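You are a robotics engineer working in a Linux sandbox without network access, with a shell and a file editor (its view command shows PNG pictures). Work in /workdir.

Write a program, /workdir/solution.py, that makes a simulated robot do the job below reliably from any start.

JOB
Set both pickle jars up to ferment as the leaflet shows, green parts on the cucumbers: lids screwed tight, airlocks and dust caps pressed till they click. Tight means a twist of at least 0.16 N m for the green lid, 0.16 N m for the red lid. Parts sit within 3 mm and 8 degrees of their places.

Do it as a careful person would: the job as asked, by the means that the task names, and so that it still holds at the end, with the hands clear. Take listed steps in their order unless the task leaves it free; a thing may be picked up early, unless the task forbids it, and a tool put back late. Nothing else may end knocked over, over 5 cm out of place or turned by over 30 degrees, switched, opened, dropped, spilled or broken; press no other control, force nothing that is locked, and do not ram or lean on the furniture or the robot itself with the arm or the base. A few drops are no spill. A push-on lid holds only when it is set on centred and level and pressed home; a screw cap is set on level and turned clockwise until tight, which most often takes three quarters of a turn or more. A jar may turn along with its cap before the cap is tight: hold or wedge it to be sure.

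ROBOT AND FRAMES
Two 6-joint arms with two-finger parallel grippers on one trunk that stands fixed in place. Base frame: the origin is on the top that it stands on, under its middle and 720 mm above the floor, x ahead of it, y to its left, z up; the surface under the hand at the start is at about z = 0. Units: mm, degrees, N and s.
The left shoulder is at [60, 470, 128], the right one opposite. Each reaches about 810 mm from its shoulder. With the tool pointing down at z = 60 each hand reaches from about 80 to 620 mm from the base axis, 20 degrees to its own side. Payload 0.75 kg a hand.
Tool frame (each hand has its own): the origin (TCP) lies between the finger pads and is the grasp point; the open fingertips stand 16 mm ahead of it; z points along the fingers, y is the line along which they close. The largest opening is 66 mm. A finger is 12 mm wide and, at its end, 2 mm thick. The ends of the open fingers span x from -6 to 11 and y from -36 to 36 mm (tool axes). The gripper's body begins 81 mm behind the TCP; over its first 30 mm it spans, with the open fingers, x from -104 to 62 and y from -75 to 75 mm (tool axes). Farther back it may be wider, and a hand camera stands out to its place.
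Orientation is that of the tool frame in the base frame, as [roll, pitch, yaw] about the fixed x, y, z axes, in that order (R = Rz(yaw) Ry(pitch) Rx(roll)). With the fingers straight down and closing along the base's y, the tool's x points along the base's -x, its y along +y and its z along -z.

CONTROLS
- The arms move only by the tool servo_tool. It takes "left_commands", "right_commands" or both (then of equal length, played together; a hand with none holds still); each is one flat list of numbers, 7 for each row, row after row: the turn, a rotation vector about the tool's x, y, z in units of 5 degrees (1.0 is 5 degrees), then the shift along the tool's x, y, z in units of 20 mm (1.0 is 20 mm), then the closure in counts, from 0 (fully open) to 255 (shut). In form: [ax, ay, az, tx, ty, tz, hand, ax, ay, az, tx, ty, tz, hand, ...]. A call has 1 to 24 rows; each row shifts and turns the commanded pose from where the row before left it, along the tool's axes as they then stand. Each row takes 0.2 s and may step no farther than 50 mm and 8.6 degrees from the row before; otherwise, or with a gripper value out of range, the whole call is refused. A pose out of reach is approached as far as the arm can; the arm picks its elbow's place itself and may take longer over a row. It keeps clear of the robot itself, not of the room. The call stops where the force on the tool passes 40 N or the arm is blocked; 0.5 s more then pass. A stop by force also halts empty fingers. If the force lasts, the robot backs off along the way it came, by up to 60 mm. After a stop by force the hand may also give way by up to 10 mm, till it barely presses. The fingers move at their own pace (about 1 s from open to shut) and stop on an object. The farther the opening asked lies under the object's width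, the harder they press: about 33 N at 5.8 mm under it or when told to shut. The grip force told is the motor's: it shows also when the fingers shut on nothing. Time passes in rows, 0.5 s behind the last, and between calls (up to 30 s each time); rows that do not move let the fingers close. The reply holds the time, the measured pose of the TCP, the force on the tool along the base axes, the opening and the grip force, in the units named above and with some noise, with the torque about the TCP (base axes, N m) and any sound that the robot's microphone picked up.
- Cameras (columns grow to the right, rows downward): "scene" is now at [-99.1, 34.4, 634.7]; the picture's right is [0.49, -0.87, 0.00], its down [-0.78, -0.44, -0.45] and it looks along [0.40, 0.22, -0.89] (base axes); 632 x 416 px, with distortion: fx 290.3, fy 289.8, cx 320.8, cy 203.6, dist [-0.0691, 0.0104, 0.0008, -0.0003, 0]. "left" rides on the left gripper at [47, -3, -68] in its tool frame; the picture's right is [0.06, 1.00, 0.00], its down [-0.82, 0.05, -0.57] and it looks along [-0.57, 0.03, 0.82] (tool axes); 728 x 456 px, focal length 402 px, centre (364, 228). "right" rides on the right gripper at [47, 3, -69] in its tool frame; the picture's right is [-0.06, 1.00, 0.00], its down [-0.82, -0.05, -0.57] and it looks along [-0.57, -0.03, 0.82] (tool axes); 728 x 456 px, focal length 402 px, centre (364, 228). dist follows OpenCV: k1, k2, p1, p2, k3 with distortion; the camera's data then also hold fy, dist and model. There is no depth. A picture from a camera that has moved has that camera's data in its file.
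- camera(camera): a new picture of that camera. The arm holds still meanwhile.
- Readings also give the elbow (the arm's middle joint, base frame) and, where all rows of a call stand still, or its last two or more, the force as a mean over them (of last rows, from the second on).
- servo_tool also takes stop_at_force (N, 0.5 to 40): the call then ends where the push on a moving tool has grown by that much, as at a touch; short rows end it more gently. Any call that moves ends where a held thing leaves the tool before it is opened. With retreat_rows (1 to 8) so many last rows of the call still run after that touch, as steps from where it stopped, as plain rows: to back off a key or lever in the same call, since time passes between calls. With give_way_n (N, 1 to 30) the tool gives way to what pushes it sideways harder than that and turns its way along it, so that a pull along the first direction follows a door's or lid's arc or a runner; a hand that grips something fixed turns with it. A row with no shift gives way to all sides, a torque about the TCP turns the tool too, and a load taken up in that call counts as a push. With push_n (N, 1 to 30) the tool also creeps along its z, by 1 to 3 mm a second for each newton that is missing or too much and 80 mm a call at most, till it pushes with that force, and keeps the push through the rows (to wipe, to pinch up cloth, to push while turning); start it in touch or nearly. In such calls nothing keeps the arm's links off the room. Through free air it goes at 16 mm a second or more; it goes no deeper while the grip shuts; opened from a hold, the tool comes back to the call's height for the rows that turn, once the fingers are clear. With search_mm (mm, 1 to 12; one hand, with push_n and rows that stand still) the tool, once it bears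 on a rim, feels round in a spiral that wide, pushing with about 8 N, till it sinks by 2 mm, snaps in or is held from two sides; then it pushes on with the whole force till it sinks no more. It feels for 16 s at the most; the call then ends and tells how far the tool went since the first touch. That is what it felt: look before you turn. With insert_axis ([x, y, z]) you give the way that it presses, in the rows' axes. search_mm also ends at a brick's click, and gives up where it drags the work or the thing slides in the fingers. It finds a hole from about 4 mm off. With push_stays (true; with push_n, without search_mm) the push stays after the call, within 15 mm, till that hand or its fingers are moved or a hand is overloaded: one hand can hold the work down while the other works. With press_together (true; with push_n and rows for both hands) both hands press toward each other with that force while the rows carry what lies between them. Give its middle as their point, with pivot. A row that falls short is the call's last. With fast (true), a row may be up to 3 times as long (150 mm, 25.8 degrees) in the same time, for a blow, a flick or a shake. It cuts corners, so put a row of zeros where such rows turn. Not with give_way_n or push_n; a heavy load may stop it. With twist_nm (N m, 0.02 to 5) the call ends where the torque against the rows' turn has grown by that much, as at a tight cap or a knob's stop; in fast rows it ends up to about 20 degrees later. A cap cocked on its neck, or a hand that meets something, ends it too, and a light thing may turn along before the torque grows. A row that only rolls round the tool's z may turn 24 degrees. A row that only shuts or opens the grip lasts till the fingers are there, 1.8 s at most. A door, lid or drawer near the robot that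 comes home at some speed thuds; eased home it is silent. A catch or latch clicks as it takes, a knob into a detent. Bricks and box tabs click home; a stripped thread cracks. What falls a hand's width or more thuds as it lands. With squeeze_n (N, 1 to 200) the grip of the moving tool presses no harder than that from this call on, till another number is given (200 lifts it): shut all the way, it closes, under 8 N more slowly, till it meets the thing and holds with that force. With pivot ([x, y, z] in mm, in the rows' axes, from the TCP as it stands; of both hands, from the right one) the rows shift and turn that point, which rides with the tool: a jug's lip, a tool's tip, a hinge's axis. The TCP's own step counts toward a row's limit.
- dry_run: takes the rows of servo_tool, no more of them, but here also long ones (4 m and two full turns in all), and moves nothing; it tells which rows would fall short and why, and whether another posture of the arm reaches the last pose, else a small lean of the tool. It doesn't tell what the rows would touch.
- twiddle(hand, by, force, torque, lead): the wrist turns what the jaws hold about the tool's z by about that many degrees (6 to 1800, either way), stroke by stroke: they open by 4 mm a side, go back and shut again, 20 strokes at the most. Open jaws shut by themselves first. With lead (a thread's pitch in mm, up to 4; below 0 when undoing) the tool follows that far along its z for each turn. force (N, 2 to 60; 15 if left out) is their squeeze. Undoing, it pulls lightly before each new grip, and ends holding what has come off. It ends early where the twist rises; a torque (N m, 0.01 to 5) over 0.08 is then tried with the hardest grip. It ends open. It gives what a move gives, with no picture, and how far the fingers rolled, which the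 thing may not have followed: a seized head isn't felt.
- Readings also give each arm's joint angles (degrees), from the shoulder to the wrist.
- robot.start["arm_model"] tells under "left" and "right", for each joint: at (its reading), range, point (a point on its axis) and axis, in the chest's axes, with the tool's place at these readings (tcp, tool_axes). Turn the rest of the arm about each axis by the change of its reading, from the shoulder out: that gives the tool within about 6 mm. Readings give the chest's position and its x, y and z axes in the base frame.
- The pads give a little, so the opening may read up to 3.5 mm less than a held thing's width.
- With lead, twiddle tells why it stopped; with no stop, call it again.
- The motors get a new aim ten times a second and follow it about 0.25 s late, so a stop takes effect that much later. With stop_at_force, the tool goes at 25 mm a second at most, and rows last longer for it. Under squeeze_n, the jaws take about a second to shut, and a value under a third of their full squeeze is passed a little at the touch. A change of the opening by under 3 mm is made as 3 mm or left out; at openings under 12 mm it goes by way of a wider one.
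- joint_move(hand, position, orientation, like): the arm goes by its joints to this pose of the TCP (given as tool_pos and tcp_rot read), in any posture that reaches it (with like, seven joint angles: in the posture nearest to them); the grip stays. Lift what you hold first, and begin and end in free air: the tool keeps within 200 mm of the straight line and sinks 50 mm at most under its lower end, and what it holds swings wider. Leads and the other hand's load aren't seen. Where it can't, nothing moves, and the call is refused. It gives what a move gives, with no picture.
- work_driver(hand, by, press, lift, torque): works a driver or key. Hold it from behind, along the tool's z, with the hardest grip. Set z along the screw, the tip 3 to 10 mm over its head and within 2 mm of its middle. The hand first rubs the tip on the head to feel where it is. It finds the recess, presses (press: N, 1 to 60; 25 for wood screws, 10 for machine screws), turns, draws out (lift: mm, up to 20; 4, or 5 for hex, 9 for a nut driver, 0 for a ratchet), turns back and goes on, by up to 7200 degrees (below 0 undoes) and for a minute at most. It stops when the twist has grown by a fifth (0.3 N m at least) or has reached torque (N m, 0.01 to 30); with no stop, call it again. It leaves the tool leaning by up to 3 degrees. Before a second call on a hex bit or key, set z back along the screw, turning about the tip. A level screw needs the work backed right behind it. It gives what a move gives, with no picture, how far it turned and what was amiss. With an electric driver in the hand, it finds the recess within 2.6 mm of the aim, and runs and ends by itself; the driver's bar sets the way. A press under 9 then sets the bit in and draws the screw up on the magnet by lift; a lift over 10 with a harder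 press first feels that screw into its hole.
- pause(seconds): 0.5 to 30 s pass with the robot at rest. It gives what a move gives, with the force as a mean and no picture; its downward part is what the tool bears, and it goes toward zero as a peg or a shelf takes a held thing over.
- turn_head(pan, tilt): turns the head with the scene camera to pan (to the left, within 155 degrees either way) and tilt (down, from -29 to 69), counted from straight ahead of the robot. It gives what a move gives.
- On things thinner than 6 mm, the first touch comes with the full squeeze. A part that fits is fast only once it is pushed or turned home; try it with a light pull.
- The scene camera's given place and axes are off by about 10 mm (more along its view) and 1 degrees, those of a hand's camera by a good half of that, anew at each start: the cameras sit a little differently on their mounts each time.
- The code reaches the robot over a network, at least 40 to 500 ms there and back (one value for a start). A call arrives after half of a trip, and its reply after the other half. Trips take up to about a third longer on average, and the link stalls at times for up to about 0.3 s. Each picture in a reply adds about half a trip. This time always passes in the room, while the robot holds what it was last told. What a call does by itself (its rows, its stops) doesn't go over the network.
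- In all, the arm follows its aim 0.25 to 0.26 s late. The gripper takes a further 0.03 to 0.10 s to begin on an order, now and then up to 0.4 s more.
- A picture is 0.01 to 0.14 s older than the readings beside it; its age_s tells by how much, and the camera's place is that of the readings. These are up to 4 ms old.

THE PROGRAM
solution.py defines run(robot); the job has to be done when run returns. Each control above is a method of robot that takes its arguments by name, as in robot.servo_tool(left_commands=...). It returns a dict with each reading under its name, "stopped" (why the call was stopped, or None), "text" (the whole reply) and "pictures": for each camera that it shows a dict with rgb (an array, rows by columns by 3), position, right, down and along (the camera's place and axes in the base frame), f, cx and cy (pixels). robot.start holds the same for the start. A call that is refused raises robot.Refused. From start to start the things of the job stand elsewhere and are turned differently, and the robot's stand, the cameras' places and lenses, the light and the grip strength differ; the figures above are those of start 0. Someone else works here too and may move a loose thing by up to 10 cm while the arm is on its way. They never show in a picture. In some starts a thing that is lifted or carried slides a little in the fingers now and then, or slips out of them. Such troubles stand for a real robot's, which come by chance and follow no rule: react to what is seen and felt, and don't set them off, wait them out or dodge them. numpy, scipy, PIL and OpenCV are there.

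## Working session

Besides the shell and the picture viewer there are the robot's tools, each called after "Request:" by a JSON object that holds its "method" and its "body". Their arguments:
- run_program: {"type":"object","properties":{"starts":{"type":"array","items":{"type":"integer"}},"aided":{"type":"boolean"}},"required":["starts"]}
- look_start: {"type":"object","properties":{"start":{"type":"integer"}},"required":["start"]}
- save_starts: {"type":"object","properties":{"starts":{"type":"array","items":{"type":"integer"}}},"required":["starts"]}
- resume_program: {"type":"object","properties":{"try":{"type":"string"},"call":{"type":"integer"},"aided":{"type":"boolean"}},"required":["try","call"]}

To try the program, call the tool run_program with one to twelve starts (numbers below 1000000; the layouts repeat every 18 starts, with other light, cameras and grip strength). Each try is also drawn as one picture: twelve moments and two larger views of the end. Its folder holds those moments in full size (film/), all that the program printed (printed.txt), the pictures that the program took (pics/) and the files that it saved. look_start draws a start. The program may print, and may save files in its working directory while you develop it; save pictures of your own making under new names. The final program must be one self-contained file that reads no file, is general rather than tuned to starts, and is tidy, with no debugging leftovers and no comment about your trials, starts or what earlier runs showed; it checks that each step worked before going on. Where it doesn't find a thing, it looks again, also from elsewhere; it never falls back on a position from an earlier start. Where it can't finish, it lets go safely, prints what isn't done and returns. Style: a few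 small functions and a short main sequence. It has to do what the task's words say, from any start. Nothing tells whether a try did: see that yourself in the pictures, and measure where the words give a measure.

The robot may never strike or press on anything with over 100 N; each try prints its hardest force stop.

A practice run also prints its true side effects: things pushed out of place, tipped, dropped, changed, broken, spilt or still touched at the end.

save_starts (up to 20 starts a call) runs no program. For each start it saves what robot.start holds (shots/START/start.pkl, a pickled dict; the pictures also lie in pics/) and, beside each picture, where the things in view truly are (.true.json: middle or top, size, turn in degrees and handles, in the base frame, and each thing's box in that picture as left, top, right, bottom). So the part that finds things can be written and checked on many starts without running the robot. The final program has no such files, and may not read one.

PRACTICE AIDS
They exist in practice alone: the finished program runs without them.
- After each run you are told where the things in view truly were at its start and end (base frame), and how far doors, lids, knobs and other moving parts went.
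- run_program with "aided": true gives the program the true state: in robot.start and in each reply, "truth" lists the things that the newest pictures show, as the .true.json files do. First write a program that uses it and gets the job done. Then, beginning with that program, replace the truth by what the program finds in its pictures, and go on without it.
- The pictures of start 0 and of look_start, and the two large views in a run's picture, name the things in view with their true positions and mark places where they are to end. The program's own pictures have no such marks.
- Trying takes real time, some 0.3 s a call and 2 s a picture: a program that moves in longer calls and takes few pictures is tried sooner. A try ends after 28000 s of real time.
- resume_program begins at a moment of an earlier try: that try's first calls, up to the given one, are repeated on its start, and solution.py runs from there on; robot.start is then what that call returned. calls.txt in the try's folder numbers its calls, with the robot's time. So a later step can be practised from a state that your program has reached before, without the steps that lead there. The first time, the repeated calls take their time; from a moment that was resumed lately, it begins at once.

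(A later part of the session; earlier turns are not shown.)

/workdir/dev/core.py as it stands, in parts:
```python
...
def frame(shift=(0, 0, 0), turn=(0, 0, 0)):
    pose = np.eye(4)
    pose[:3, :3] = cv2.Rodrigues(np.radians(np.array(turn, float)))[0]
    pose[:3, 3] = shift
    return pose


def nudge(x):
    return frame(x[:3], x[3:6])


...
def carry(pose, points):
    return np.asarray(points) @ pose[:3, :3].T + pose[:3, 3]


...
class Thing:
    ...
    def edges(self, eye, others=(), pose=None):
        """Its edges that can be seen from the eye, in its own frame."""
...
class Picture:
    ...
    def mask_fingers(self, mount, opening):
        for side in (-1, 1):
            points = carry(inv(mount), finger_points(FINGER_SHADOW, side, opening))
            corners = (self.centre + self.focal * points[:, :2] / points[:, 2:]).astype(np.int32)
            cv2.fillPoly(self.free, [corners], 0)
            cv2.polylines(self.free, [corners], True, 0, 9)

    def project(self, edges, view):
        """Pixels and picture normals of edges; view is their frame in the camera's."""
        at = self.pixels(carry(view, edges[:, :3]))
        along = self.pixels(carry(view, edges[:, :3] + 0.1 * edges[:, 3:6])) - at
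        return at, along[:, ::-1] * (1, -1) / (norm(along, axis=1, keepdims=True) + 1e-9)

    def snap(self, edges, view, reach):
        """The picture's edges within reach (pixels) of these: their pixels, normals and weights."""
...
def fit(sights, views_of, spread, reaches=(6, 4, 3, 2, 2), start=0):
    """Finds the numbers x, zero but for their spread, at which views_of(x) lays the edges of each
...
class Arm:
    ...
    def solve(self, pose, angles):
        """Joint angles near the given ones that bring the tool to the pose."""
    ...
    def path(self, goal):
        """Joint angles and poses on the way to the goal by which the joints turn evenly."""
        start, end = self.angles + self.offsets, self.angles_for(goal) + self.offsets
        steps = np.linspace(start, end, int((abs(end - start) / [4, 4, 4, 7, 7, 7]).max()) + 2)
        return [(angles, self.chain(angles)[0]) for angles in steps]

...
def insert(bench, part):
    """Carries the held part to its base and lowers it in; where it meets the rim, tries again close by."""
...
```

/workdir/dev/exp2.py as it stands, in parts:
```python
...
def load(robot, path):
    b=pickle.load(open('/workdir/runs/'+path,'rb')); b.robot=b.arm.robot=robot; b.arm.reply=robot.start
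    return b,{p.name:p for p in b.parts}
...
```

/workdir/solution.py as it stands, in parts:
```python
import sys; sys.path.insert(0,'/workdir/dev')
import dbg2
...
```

```bash
cd /workdir; cat > dev/off.py <<'E'
import sys,glob,json,re,pickle,cv2,numpy as np
sys.path.insert(0,'/workdir/dev')
import core
from core import *
np.set_printoptions(suppress=True, linewidth=200, precision=2)
core.log=lambda *a:None
def views(d):
    """(name, tag, picture, thing pose or in-hand vector, tool pose) of a run without mishap"""
    b=pickle.load(open(d+'/state_green_jar.pkl','rb')); arm=b.arm
    ov=[f for f in sorted(glob.glob(d+'/ov*')) if 'past' not in f]
    pics=sorted(glob.glob(d+'/pics/*_left.png'),key=lambda f:int(f.split('/')[-1].split('_')[0]))[-len(ov):]
    L=[l for l in open(d+'/dbg.txt') if l.startswith('   AT ') or l.startswith('   in hand')]
    assert len(L)==len(ov),(len(L),len(ov))
    for f,p,l in zip(ov,pics,L):
        data=json.load(open(p[:-3]+'json')); data['rgb']=cv2.imread(p)[...,::-1].copy(); pic=Picture(data)
        arm.angles=arm.solve(pic.pose@inv(arm.read_mount),arm.angles); pic.pose=arm.pose@arm.mount
        w=f.split('/')[-1][6:-4].split('_'); v=[np.array(m.split(),float) for m in re.findall(r'\[(.*?)\]',l)]
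        pic.mask_fingers(arm.mount, float(l.split()[-1]) if w[-1]=='held' else 66)
        yield w[-2],w[0],w[-1],pic,v,arm.pose
E
cat > /tmp/f.py <<'E'
import sys; sys.path.insert(0,'/workdir/dev')
from off import *
kind=sys.argv[1]
for s in (100,101,102):
    first=None
    for k,c,tag,pic,v,tool in views(f'/workdir/runs/023_start{s}'):
        if k!=kind: continue
        if tag=='see':
            first=None
            if v[0][2]>20: continue
            pose=frame(v[0])
        else:
            first=v[0] if first is None else first
            pose=frame(carry(tool,first))
        t=Thing(kind,c,pose); eye=pic.pose[:3,3]
        E=t.edges(eye); x,_=fit([(pic,E)],lambda x:[inv(pic.pose)@pose@nudge(x)],(2,2,.01,.01,.01,.01)); pose=pose@nudge(x)
        view=inv(pic.pose)@pose; at,n=pic.project(E,view); f,_,w=pic.snap(E,view,5)
        out=E.copy(); out[:,:2]*=1+0.1/norm(E[:,:2],axis=1,keepdims=True)
        dr=((f-at)*n).sum(1)/(((pic.project(out,view)[0]-at)*n).sum(1)/0.1)
        e=carry(inv(pose),eye)[:2]; cs=E[:,:2]@e/norm(e)/norm(E[:,:2],axis=1)
        wall=abs(E[:,5])>0.5; top=(E[:,2]>E[:,2].max()-0.1)&~wall; bot=~wall&~top
        med=lambda m:np.median(dr[m&(w>0.1)]) if (m&(w>0.1)).sum()>2 else np.nan
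        print(s,c,tag,'topnear %.2f topfar %.2f topside %.2f wall %.2f botnear %.2f'%tuple(med(m) for m in (top&(cs>.6),top&(cs<-.6),top&(abs(cs)<.5),wall,bot&(cs>.6))),x[:2], 'dist',norm(eye-pose[:3,3]).round())
E
python3 /tmp/f.py float
```

```text
100 green see topnear -0.08 topfar -0.09 topside 0.05 wall -0.06 botnear -0.17 [ 0. -0.] dist 162.0
100 green held topnear -0.62 topfar -0.08 topside nan wall -0.03 botnear -0.02 [0.05 0.02] dist 115.0
100 green held topnear -0.62 topfar -0.01 topside nan wall -0.07 botnear 0.01 [ 0.01 -0.07] dist 115.0
100 green held topnear -0.62 topfar -0.23 topside nan wall -0.08 botnear -0.01 [ 0.12 -0.03] dist 115.0
100 red see topnear 0.04 topfar 0.07 topside 0.12 wall -0.01 botnear nan [-0. -0.] dist 149.0
100 red held topnear -0.39 topfar 0.31 topside nan wall 0.01 botnear 0.01 [ 0.06 -0.06] dist 110.0
100 red held topnear -0.93 topfar 0.71 topside nan wall 0.02 botnear 0.01 [ 0.03 -0.01] dist 110.0
100 red held topnear 0.00 topfar 0.08 topside 0.04 wall 0.07 botnear 0.06 [-0.06  0.15] dist 109.0
101 green see topnear -0.04 topfar -0.02 topside 0.17 wall -0.00 botnear -0.07 [-0. -0.] dist 182.0
101 green held topnear -0.69 topfar -0.05 topside nan wall -0.02 botnear -0.09 [-0.02  0.  ] dist 133.0
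101 green held topnear -0.68 topfar 0.07 topside nan wall -0.03 botnear 0.07 [ 0.06 -0.05] dist 133.0
101 green held topnear -0.66 topfar 0.00 topside nan wall 0.00 botnear -0.02 [ 0.1  -0.02] dist 133.0
101 red see topnear -0.00 topfar -0.03 topside 0.03 wall -0.04 botnear nan [ 0. -0.] dist 170.0
101 red held topnear -1.11 topfar -0.00 topside nan wall -0.01 botnear -0.01 [ 0.03 -0.08] dist 132.0
101 red held topnear -0.69 topfar 0.05 topside nan wall 0.02 botnear 0.04 [ 0.13 -0.02] dist 132.0
101 red held topnear -0.55 topfar 0.01 topside nan wall -0.01 botnear 0.01 [0.12 0.04] dist 132.0
102 green see topnear -0.16 topfar -0.05 topside 0.05 wall -0.03 botnear 0.10 [0. 0.] dist 164.0
102 green held topnear -0.04 topfar -0.16 topside nan wall -0.05 botnear -0.03 [-0.    0.07] dist 115.0
102 green held topnear -0.89 topfar -0.13 topside nan wall -0.11 botnear 0.00 [-0.01  0.1 ] dist 115.0
102 green held topnear -0.95 topfar -0.08 topside nan wall -0.06 botnear 0.02 [0.1  0.02] dist 115.0
102 red see topnear 0.01 topfar 0.41 topside 0.20 wall 0.07 botnear -0.04 [-0.  0.] dist 151.0
102 red held topnear -0.61 topfar 0.23 topside nan wall 0.01 botnear 0.01 [ 0.19 -0.17] dist 112.0
102 red held topnear -0.59 topfar -0.02 topside nan wall 0.02 botnear -0.02 [0.01 0.  ] dist 112.0
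102 red held topnear -0.37 topfar -0.14 topside nan wall 0.03 botnear -0.02 [0.01 0.03] dist 112.0
```

```bash
cd /workdir/runs; awk '/=== STEP green cap/{p=1} /=== STEP red cap/{p=0} p' 023_start103/dbg.txt > /tmp/c.txt; grep -v -E "around|AT |STEP|PICK" /tmp/c.txt | head -32 | cut -c1-70; echo ...; grep -B2 HOP /tmp/c.txt | grep -v "^--" | cut -c1-40 | paste - - -; grep -E "measure green airlock" /tmp/c.txt | cut -c25-48 | tr '\n' ' '; echo; grep "in hand" /tmp/c.txt | tail -4;  awk '/=== STEP red lid/{p=1} /=== STEP green airlock/{p=0} p' 023_start105/dbg.txt > /tmp/l.txt; head -9 /tmp/l.txt | cut -c1-70; grep -B2 HOP /tmp/l.txt | grep -v "^--" | cut -c1-40 | paste - - -; grep -A12 "HOP 6" /tmp/l.txt | cut -c1-50; grep -m1 SEAT /tmp/l.txt; python3 /tmp/f.py lid | awk 'NR%3==0'
```

```text
   measure green airlock [-0.14  0.04  0.08  0.    0.    0.01] [0.88]
   measure green cap [ 0.39 -0.63 -0.13  0.    0.    0.02] [0.99]
   settle 1 [ 0.06  0.34  0.17 -0.05 -0.28 -0.36]
   settle 1 [-0.19 -0.12  0.78 -0.19 -0.15  0.19]
  gripped 39.5 33.0 [-0.2  0.7 -0.6  0.3  0.  -0.1]
   measure green cap [-0.16  0.66 -0.13  0.16 -0.05  0.  ] [0.9]
   in hand [ 3.46 -0.07 17.35] [  0.1   0.1 -57.3] 39.5
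   measure green cap [-2.33  1.68 -0.35 -0.26  0.02  0.  ] [0.65]
   in hand [ 6.33 -0.06 17.7 ] [  0.2   0.3 -57.3] 39.5
   measure green airlock [ 0.07  0.02 -0.    0.   -0.    0.  ] [0.76]
   settle 2 [-0.22  0.41  0.21 -0.07  0.08 -0.03]
     h 12.2 [-0.1 -0.2 12.8] 1.7
     h 10.5 [-0.1 -0.1 11.1] 2.01
     h 8.8 [ 0.4 -0.4 10.6] 1.88
     h 7.0 [ 0.1 -0.1  8.7] 1.92
     h 5.2 [ 0.2 -0.3  8.1] 6.35
   HOP 0 8.073084117135807
   measure green cap [ 0.03  0.03 -0.23 -0.1   0.27  0.  ] [0.68]
   in hand [ 6.32 -0.02 17.93] [  0.1   0.5 -57.3] 39.5
   measure green airlock [ 0.04 -0.06 -0.    0.   -0.    0.01] [0.72]
   settle 5 [-0.69  0.5  -0.46  0.01 -0.05 -0.03]
     h 12.2 [-0.3 -0.8 12.3] 1.72
     h 10.5 [ 0.8  0.4 10.4] 1.7
     h 8.8 [1.  0.5 9.5] 1.7
     h 7.0 [-0.4 -1.1  7.8] 2.42
     h 5.2 [-0.1 -0.9  7.7] 5.8
   HOP 1 7.654956382411257
   measure green cap [ 0.   -0.01 -0.03  0.1   0.03 -0.01] [0.6]
   in hand [ 6.31 -0.03 17.97] [ -0.    0.5 -57.3] 39.5
   measure green airlock [-0.01  0.08  0.    0.    0.    0.01] [0.77]
   settle 2 [ 0.12  0.24 -0.94 -0.21 -0.24 -0.12]
     h 12.2 [ 0.2 -0.3 13.4] 1.75
...
     h 7.0 [ 0.1 -0.1  8.7] 1.92	     h 5.2 [ 0.2 -0.3  8.1] 6.35	   HOP 0 8.073084117135807
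     h 7.0 [-0.4 -1.1  7.8] 2.42	     h 5.2 [-0.1 -0.9  7.7] 5.8	   HOP 1 7.654956382411257
     h 7.0 [0.3 0.4 8.4] 2.06	     h 5.2 [ 0.7 -0.2  7.9] 7.69	   HOP 2 7.92387783366496
     h 7.0 [-0.1  0.5  8.2] 1.47	     h 5.2 [ 0.  -0.1  7.9] 7.21	   HOP 3 7.9062632426713435
     h 7.0 [0.8 0.4 8. ] 3.53	     h 5.2 [ 1.4 -0.7  7.5] 10.22	   HOP 4 7.523759085078439
     h 5.2 [ 0.2 -0.1  7. ] 3.5	     h 3.5 [ 0.4 -0.5  7. ] 10.9	   HOP 5 7.042038558134635
     h 7.0 [-0.4  0.2  7.8] 1.9	     h 5.2 [ 0.  -0.3  7.5] 7.76	   HOP 6 7.467350096109868
     h 5.2 [ 0.1 -0.   7.5] 5.84	     h 3.5 [ 0.9 -0.5  7.4] 11.98	   HOP 7 7.427872691474704
     h 7.0 [0.1 0.1 8.2] 2.05	     h 5.2 [ 0.2 -0.3  7.4] 6.37	   HOP 8 7.375587163135748
     h 7.0 [-0.6 -0.5  7.8] 2.57	     h 5.2 [ 0.4 -0.8  7.4] 6.73	   HOP 9 7.355411458577834
     h 7.0 [ 0.4 -0.4  7.9] 5.99	     h 5.2 [ 0.4 -0.5  7.8] 9.36	   HOP 10 7.779792483141364
     h 7.0 [0.1 0.4 7.9] 2.48	     h 5.2 [ 0.7 -0.2  7.8] 6.3	   HOP 11 7.818684799027693
 [-0.14  0.04  0.08  0.   [ 0.07  0.02 -0.    0.   [ 0.04 -0.06 -0.    0.   [-0.01  0.08  0.    0.   [ 0.29 -0.05 -0.    0.   [-0.28 -0.04  0.   -0.   [ 0.2  -0.04 -0.    0.   [-0.36  0.06  0.    0.   [ 0.3  -0.25 -0.    0.   [-0.07  0.11 -0.    0.   [-0.02  0.05  0.    0.   [0.09 0.16 0.   0.   0.  [ 0.13 -0.14 -0.    0.   [-1.36 -0.89 -0.26  0.   [-0.6  -0.28  0.    0.  
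   in hand [ 7.37 -0.   17.46] [ -3.1   0.3 -57.2] 39.5
   in hand [ 7.54 -0.06 17.27] [ -3.4  -0.1 -57.2] 39.5
   in hand [ 2.77 -0.02 16.96] [  0.4  -0.  -57.3] 39.5
   in hand [ 2.77 -0.01 16.96] [  0.5  -0.  -57.3] 39.5
=== STEP red lid time 548.5
   measure red jar [ 0.52  0.2  -0.35  0.    0.    0.33] [0.75]
   AT red jar [329.96 139.82  21.99] 0.75
PICK red lid tool [ -0.  -0. -75.] room 20.0
   measure red lid [ 0.78 -0.97  0.94  0.    0.    0.28] [0.92]
   AT red lid [228.63  31.48  12.7 ] 0.92
   settle 2 [-0.42  0.38 -0.97  0.15  0.04 -0.13]
   settle 5 [ 0.02  0.86 -0.66  0.04  0.14 -0.05]
  gripped 57.3 26.9 [-1.8  0.3  0.8  0.2  0.2 -0.1]
     h 5.8 [0.3 0.1 7.8] 4.03	     h 4.0 [ 0.3 -0.3  7.8] 8.54	   HOP 0 7.7951172907568775
     h 7.7 [0.6 0.1 9.6] 0.89	     h 5.8 [ 1.  -0.1  7.9] 6.41	   HOP 1 7.895614936317159
     h 7.7 [ 1.1 -0.2  8.6] 1.33	     h 5.8 [ 1.  -0.3  7.8] 6.21	   HOP 2 7.7759647126277684
     h 5.8 [ 0.5 -0.7  7.9] 2.74	     h 4.0 [ 0.5 -0.9  7.8] 6.8	   HOP 3 7.752400540667182
     h 5.8 [ 1.3 -0.1  8.2] 1.19	     h 4.0 [ 1.3 -0.6  7.7] 10.59	   HOP 4 7.689366939064783
     h 5.8 [ 1.2 -0.4  7.7] 4.27	     h 4.0 [ 1.2 -1.   7.7] 11.19	   HOP 5 7.726725580849788
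     h 7.7 [ 0.7 -0.6  8.1] 1.42	     h 5.8 [ 0.5 -0.8  7.9] 5.37	   HOP 6 7.946795642896021
   HOP 6 7.946795642896021
   measure red lid [ 0.03 -0.07 -0.08 -0.06 -0.06 
   in hand [ 3.22 -0.08 18.73] [ -1.1   0.4 -57.3]
   around [('stand', 0.39), ('jar', 0.32)]
   settle 2 [-0.64  0.05 -1.21  0.28  0.33  0.03]
     h 13.2 [-1.1 -0.6 14.4] 0.99
     h 11.3 [ 0.  -0.4 13. ] 1.52
     h 9.5 [ 0.4 -0.6 11.4] 1.39
     h 7.7 [ 0.7 -0.6 10.1] 1.64
     h 5.8 [ 0.  -0.5  7.8] 1.91
     h 4.0 [-0.2 -0.9  5.5] 1.21
     h 2.2 [ 0.7 -0.7  4. ] 1.2
     h 0.3 [ 0.4 -1.3  0.8] 1.64
  SEAT red lid [ 0.5 -1.2 -0.2  0.   0.  -0. ]
100 green held topnear -0.47 topfar 0.88 topside 0.23 wall nan botnear 0.00 [ 0.02 -0.03] dist 91.0
100 red held topnear -0.61 topfar 0.77 topside 0.18 wall nan botnear -0.00 [ 0.03 -0.14] dist 91.0
101 green held topnear -0.49 topfar 0.67 topside 0.16 wall nan botnear -0.03 [ 0.06 -0.01] dist 110.0
101 red held topnear 0.76 topfar 0.89 topside 0.11 wall nan botnear -0.20 [-0.    0.03] dist 111.0
102 green held topnear -0.77 topfar 0.97 topside 0.16 wall nan botnear -0.06 [0.06 0.  ] dist 92.0
102 red held topnear -0.72 topfar 0.77 topside 0.13 wall nan botnear 0.01 [ 0.22 -0.23] dist 93.0
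```

```bash
cd /workdir/runs; python3 - <<'E'
import cv2,numpy as np,glob
fs=sorted(glob.glob('023_start103/ov*green_cap_held*'))[:3]
cv2.imwrite('/tmp/m.png',np.hstack([cv2.resize(cv2.imread(f)[40:290,240:490],None,fx=2,fy=2,interpolation=cv2.INTER_CUBIC) for f in fs]))
E
cat > /tmp/g.py <<'E'
import numpy as np,glob,sys
np.set_printoptions(suppress=True, linewidth=200, precision=2)
for d in sorted(glob.glob(sys.argv[1])):
    A=np.loadtxt(d+'/lag.txt'); before,wanted,aim,ang,sag=(A[:,6*k:6*k+6] for k in range(5)); force,push,clo,rest,t=A[:,30:].T
    ok=(force==0)&(push<3)&(abs(ang-before)[:,5]<3)
    lag=aim-ang-sag; mv=ang-before
    out=[]
    for j in range(6):
        up=ok&(mv[:,j]>0.15); dn=ok&(mv[:,j]<-0.15)
        out.append('%5.2f±%.2f/%5.2f±%.2f'%(np.median(lag[up,j]),lag[up,j].std(),np.median(lag[dn,j]),lag[dn,j].std()))
    print(d[-3:],' | '.join(out))
    print('    err rms',(ang-wanted)[ok&(rest==2)].std(0),'mean',(ang-wanted)[ok&(rest==2)].mean(0))
E
python3 /tmp/g.py '023*'
```

```text
100  0.10±0.11/-0.09±0.11 |  0.48±0.33/-0.76±0.17 |  0.46±0.26/-0.45±0.30 |  0.10±0.13/-0.02±0.13 |  0.13±0.25/-0.15±0.24 |  0.07±0.18/-0.07±0.20
    err rms [0.09 0.14 0.17 0.13 0.2  0.2 ] mean [-0.   -0.03 -0.01  0.   -0.02  0.  ]
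101  0.12±0.14/-0.08±0.11 |  0.49±0.36/-0.77±0.29 |  0.45±0.23/-0.42±0.23 |  0.10±0.11/-0.05±0.13 |  0.09±0.22/-0.23±0.21 |  0.13±0.19/-0.08±0.15
    err rms [0.07 0.1  0.16 0.11 0.19 0.14] mean [-0.   -0.01 -0.03 -0.01  0.03  0.01]
102  0.06±0.13/-0.08±0.10 |  0.42±0.35/-0.82±0.20 |  0.48±0.27/-0.34±0.32 |  0.04±0.11/-0.05±0.13 |  0.06±0.26/-0.24±0.24 |  0.08±0.21/-0.10±0.20
    err rms [0.07 0.09 0.18 0.12 0.19 0.18] mean [-0.    0.02 -0.05  0.03  0.02 -0.01]
103  0.09±0.12/-0.16±0.15 |  0.51±0.26/-0.64±0.20 |  0.54±0.26/-0.41±0.32 |  0.06±0.11/-0.06±0.13 |  0.10±0.28/-0.29±0.25 |  0.09±0.22/-0.09±0.19
    err rms [0.07 0.11 0.16 0.1  0.19 0.19] mean [ 0.01 -0.03 -0.06 -0.02  0.07  0.  ]
104  0.09±0.12/-0.06±0.11 |  0.54±0.30/-0.68±0.30 |  0.39±0.24/-0.31±0.32 |  0.06±0.12/-0.05±0.11 |  0.13±0.24/-0.18±0.23 |  0.06±0.17/-0.04±0.16
    err rms [0.09 0.13 0.17 0.12 0.18 0.21] mean [ 0.   -0.01  0.02 -0.01 -0.01 -0.  ]
105  0.12±0.13/-0.08±0.19 |  0.43±0.26/-0.81±0.21 |  0.49±0.28/-0.34±0.27 |  0.04±0.15/-0.07±0.14 |  0.07±0.21/-0.24±0.24 |  0.06±0.20/-0.07±0.21
    err rms [0.08 0.1  0.19 0.14 0.2  0.19] mean [-0.01  0.   -0.06  0.01  0.02 -0.01]
```

View /tmp/m.png

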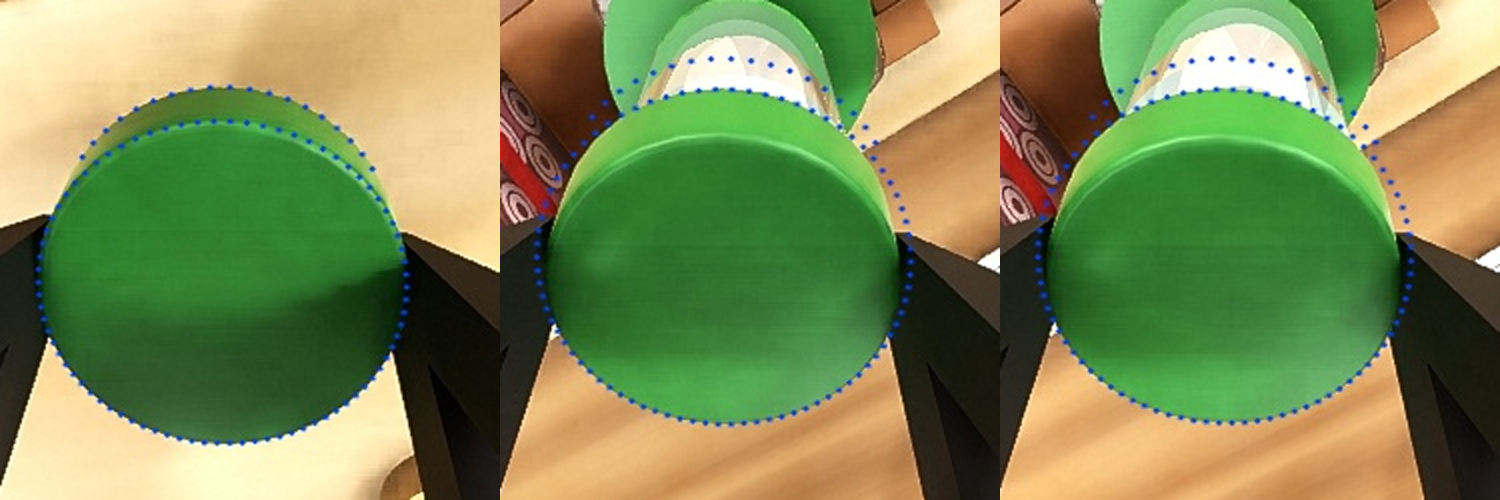

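```bash
cd /workdir/runs
for d in 023*; do echo -n "${d: -3}: "; grep -E "^   AT (green|red) (jar|lid|airlock)" $d/dbg.txt | sed 's/\[/ /;s/\]/ /' | awk '$6>20{k=$2; if(!(k in x)){x[k]=$4;y[k]=$5}; s[k]=s[k] sprintf(" %s(%.1f,%.1f)",substr($3,1,1),$4-x[k],$5-y[k])} END{print substr(s["green"],24,130); print "    " substr(s["red"],24,130)}'; done; for d in 023*; do grep -E "turn|SEAT .* lid" $d/dbg.txt | grep -B7 SEAT | awk '/turn/{printf "%s:%s ",$2,$3} /SEAT/{print ""}' | awk 'NF>3'; done
```

```text
100:  j(-0.5,0.6) l(-0.2,0.7) l(1.5,-0.2) l(1.8,-0.9) l(1.7,-0.3) l(3.4,-0.6) a(3.4,-0.7) a(3.4,-0.8) a(3.3,-0.8) a(3.2,-0.8)
     j(0.3,-0.4) l(0.1,0.1) l(1.2,-1.3) l(2.6,-2.5) l(2.2,-0.6) l(2.2,-0.5) a(2.0,-0.6) a(2.1,-0.4) a(1.8,-0.7) a(2.1,-0.5)
101: ) j(-0.1,-0.2) l(0.7,-0.6) l(1.0,-1.4) l(1.0,-2.5) l(1.8,-1.8) l(2.4,-2.6) a(2.2,-2.6) a(2.1,-2.7) a(2.1,-2.9) a(2.1,-2.9)
    j(0.5,-0.9) l(0.5,-1.5) l(1.1,-2.4) l(0.4,-1.7) l(0.8,-1.4) l(0.9,-1.6) a(0.7,-1.8) a(0.7,-1.9) a(0.9,-1.8) a(0.8,-2.1)
102:  j(-0.1,0.0) l(0.1,-0.2) l(1.3,-1.1) l(2.6,-0.9) l(2.3,-0.4) l(4.4,-1.7) a(5.0,-0.9) a(4.9,-1.1) a(5.0,-0.9) a(5.0,-1.1)
    ) j(-0.1,0.8) l(1.0,0.7) l(2.1,-0.2) l(3.3,-0.9) l(3.8,-0.8) l(3.9,-1.2) a(4.3,-0.1) a(4.2,-0.3) a(4.1,-0.4) a(4.1,-0.1)
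103: j(0.0,-0.4) l(0.6,-0.4) l(1.3,-1.2) l(0.7,-1.4) l(1.2,-0.5) l(1.2,-0.3) a(1.4,-0.1) a(1.6,-0.1) a(1.1,-0.1) a(1.1,-0.1) a(1.8,-0.1
     j(0.6,-0.3) l(0.7,-0.5) l(1.4,-1.1) l(1.4,-0.3) l(0.9,0.2) l(0.8,0.3) a(0.9,0.4) a(0.9,0.3) a(0.8,0.5) a(0.8,0.2)
104: ) j(-0.2,0.3) l(0.7,-0.4) l(2.1,-0.7) l(3.1,-1.3) l(2.6,-0.8) l(4.2,-0.8) a(4.6,-0.4) a(4.2,-0.5) a(4.7,-0.6) a(4.4,-0.5)
     j(0.7,0.0) l(0.1,1.0) l(1.7,0.6) l(2.6,0.1) l(2.2,0.3) l(2.2,0.6) a(2.8,0.2) a(2.6,0.4) a(2.7,0.2) a(2.7,0.3)
105:  j(-0.2,0.4) l(0.1,0.5) l(1.1,-0.5) l(1.8,-1.2) l(1.7,-0.0) l(2.8,-0.5) a(3.0,0.1) a(3.0,0.2) a(3.2,0.1) a(3.0,0.2)
     j(0.0,0.9) l(0.5,-0.3) l(0.9,-1.7) l(1.6,-1.3) l(1.9,0.2) l(1.7,-0.0) a(2.5,0.5) a(2.4,0.5) a(2.2,0.6) a(2.1,0.9)
43.0:0.12 39.0:0.14 35.0:0.2 31.0:0.24 27.0:0.24 24.0:0.23 22.0:0.6 
27.0:0.11 23.0:0.16 20.0:0.22 16.0:0.29 12.0:0.29 8.0:0.29 5.0:0.53 
49.0:0.12 45.0:0.17 41.0:0.18 38.0:0.21 34.0:0.29 30.0:0.31 27.0:0.42 
48.0:0.08 40.0:0.12 37.0:0.2 33.0:0.23 29.0:0.24 25.0:0.24 24.0:0.62 
48.0:0.05 40.0:0.14 37.0:0.16 33.0:0.22 29.0:0.24 26.0:0.31 25.0:0.83 
56.0:0.03 49.0:0.08 41.0:0.15 37.0:0.2 33.0:0.26 30.0:0.26 26.0:0.38 
49.0:0.09 45.0:0.13 41.0:0.19 37.0:0.25 34.0:0.25 30.0:0.29 27.0:0.41 
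56.0:-0.04 49.0:0.07 42.0:0.18 38.0:0.22 34.0:0.25 30.0:0.28 27.0:0.41 
42.0:0.09 38.0:0.15 35.0:0.18 31.0:0.2 27.0:0.28 23.0:0.27 22.0:0.77 
46.0:0.1 42.0:0.12 38.0:0.15 35.0:0.23 31.0:0.25 27.0:0.22 24.0:0.35 
49.0:0.1 45.0:0.12 42.0:0.17 38.0:0.25 34.0:0.26 30.0:0.29 27.0:0.4 
57.0:-0.0 49.0:0.06 42.0:0.18 38.0:0.22 34.0:0.24 30.0:0.24 28.0:0.46 
```

```bash
cd /workdir; cat > /tmp/f2.py <<'E'
import sys; sys.path.insert(0,'/workdir/dev')
from off import *
for s in (100,101,102):
    d=f'/workdir/runs/023_start{s}'
    V=[v for v in views(d) if v[0]=='lid' and v[2]=='see' and v[4][0][2]>117]
    b=pickle.load(open(d+'/state_green_lid.pkl','rb'))
    for pair in (V[:2],V[2:4]):
        R=[]
        z=b.stand.pose[2,3]+10+97.3
        for k,c,tag,pic,v,tool in pair:
            eye=pic.pose[:3,3]; pose=frame((*v[0][:2],z)); t=Thing('lid',c,pose); E=t.edges(eye); r=[v[0]]
            for sel,sp in ((E[:,2]==17,.01),(E[:,2]==17,3),(E[:,2]==23,.01)):
                x,m=fit([(pic,E[sel])],lambda x:[inv(pic.pose)@pose@nudge(x)],(2,2,sp,.01,.01,.01)); r.append((pose@nudge(x))[:3,3])
            E=b.stand.edges(eye,[t]); x,m=fit([(pic,E)],lambda x:[inv(pic.pose)@b.stand.pose@nudge(x)],(2,2,.01,.01,.01,.5)); r.append((b.stand.pose@nudge(x))[:3,3])
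            R.append((np.array(r),tool))
        D=(R[0][0]-R[1][0])/2
        print(s,c,'half diff in tool x,y: logged, rim zfix, rim zfree, grommet, stand',[(dd@R[0][1][:3,:2]).round(2).tolist() for dd in D],'zfree',R[0][0][2,2]-z,R[1][0][2,2]-z)
E
python3 /tmp/f2.py | sed 's/half diff.*stand//'
```

```text
100 green  [[0.97, -0.17], [1.07, -0.1], [0.97, -0.17], [0.81, -0.14], [0.74, -1.1]] zfree -0.622409737531683 -0.3610003486891742
100 red  [[0.92, 0.01], [0.87, 0.03], [0.92, 0.01], [0.5, 0.01], [0.54, -0.74]] zfree 0.04843960785206036 0.306939495463709
101 green  [[0.34, 0.2], [0.42, 0.22], [0.34, 0.2], [0.12, 0.23], [0.09, -0.66]] zfree -0.12125762045815236 -0.48232097784537586
101 red  [[0.58, 0.01], [0.72, 0.0], [0.59, 0.01], [0.37, 0.01], [0.5, -0.23]] zfree -0.521259433737427 -0.0602108920939628
102 green  [[0.75, -0.08], [0.93, -0.16], [0.72, -0.08], [0.64, -0.07], [0.38, -0.91]] zfree -0.7502802145050822 -0.7626247073602457
102 red  [[0.68, -0.14], [0.8, -0.13], [0.67, -0.13], [0.41, -0.13], [0.12, -0.13]] zfree -0.40165816547542477 -0.1328197974275298
```

```bash
cd /workdir; ls; ls dev; wc -l dev/core.py
```

```text
dev
pics
runs
shots
solution.py
start0
__pycache__
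a1.py
a2.py
a3.py
a4.py
a5.py
a6.py
a7.py
core.py
core_020.py
core_old.py
dbg.py
dbg2.py
det.py
exp.py
exp2.py
lib.py
mont.py
off.py
t1.py
t2.py
t3.py
vis.py
zs.py
1002 dev/core.py
```

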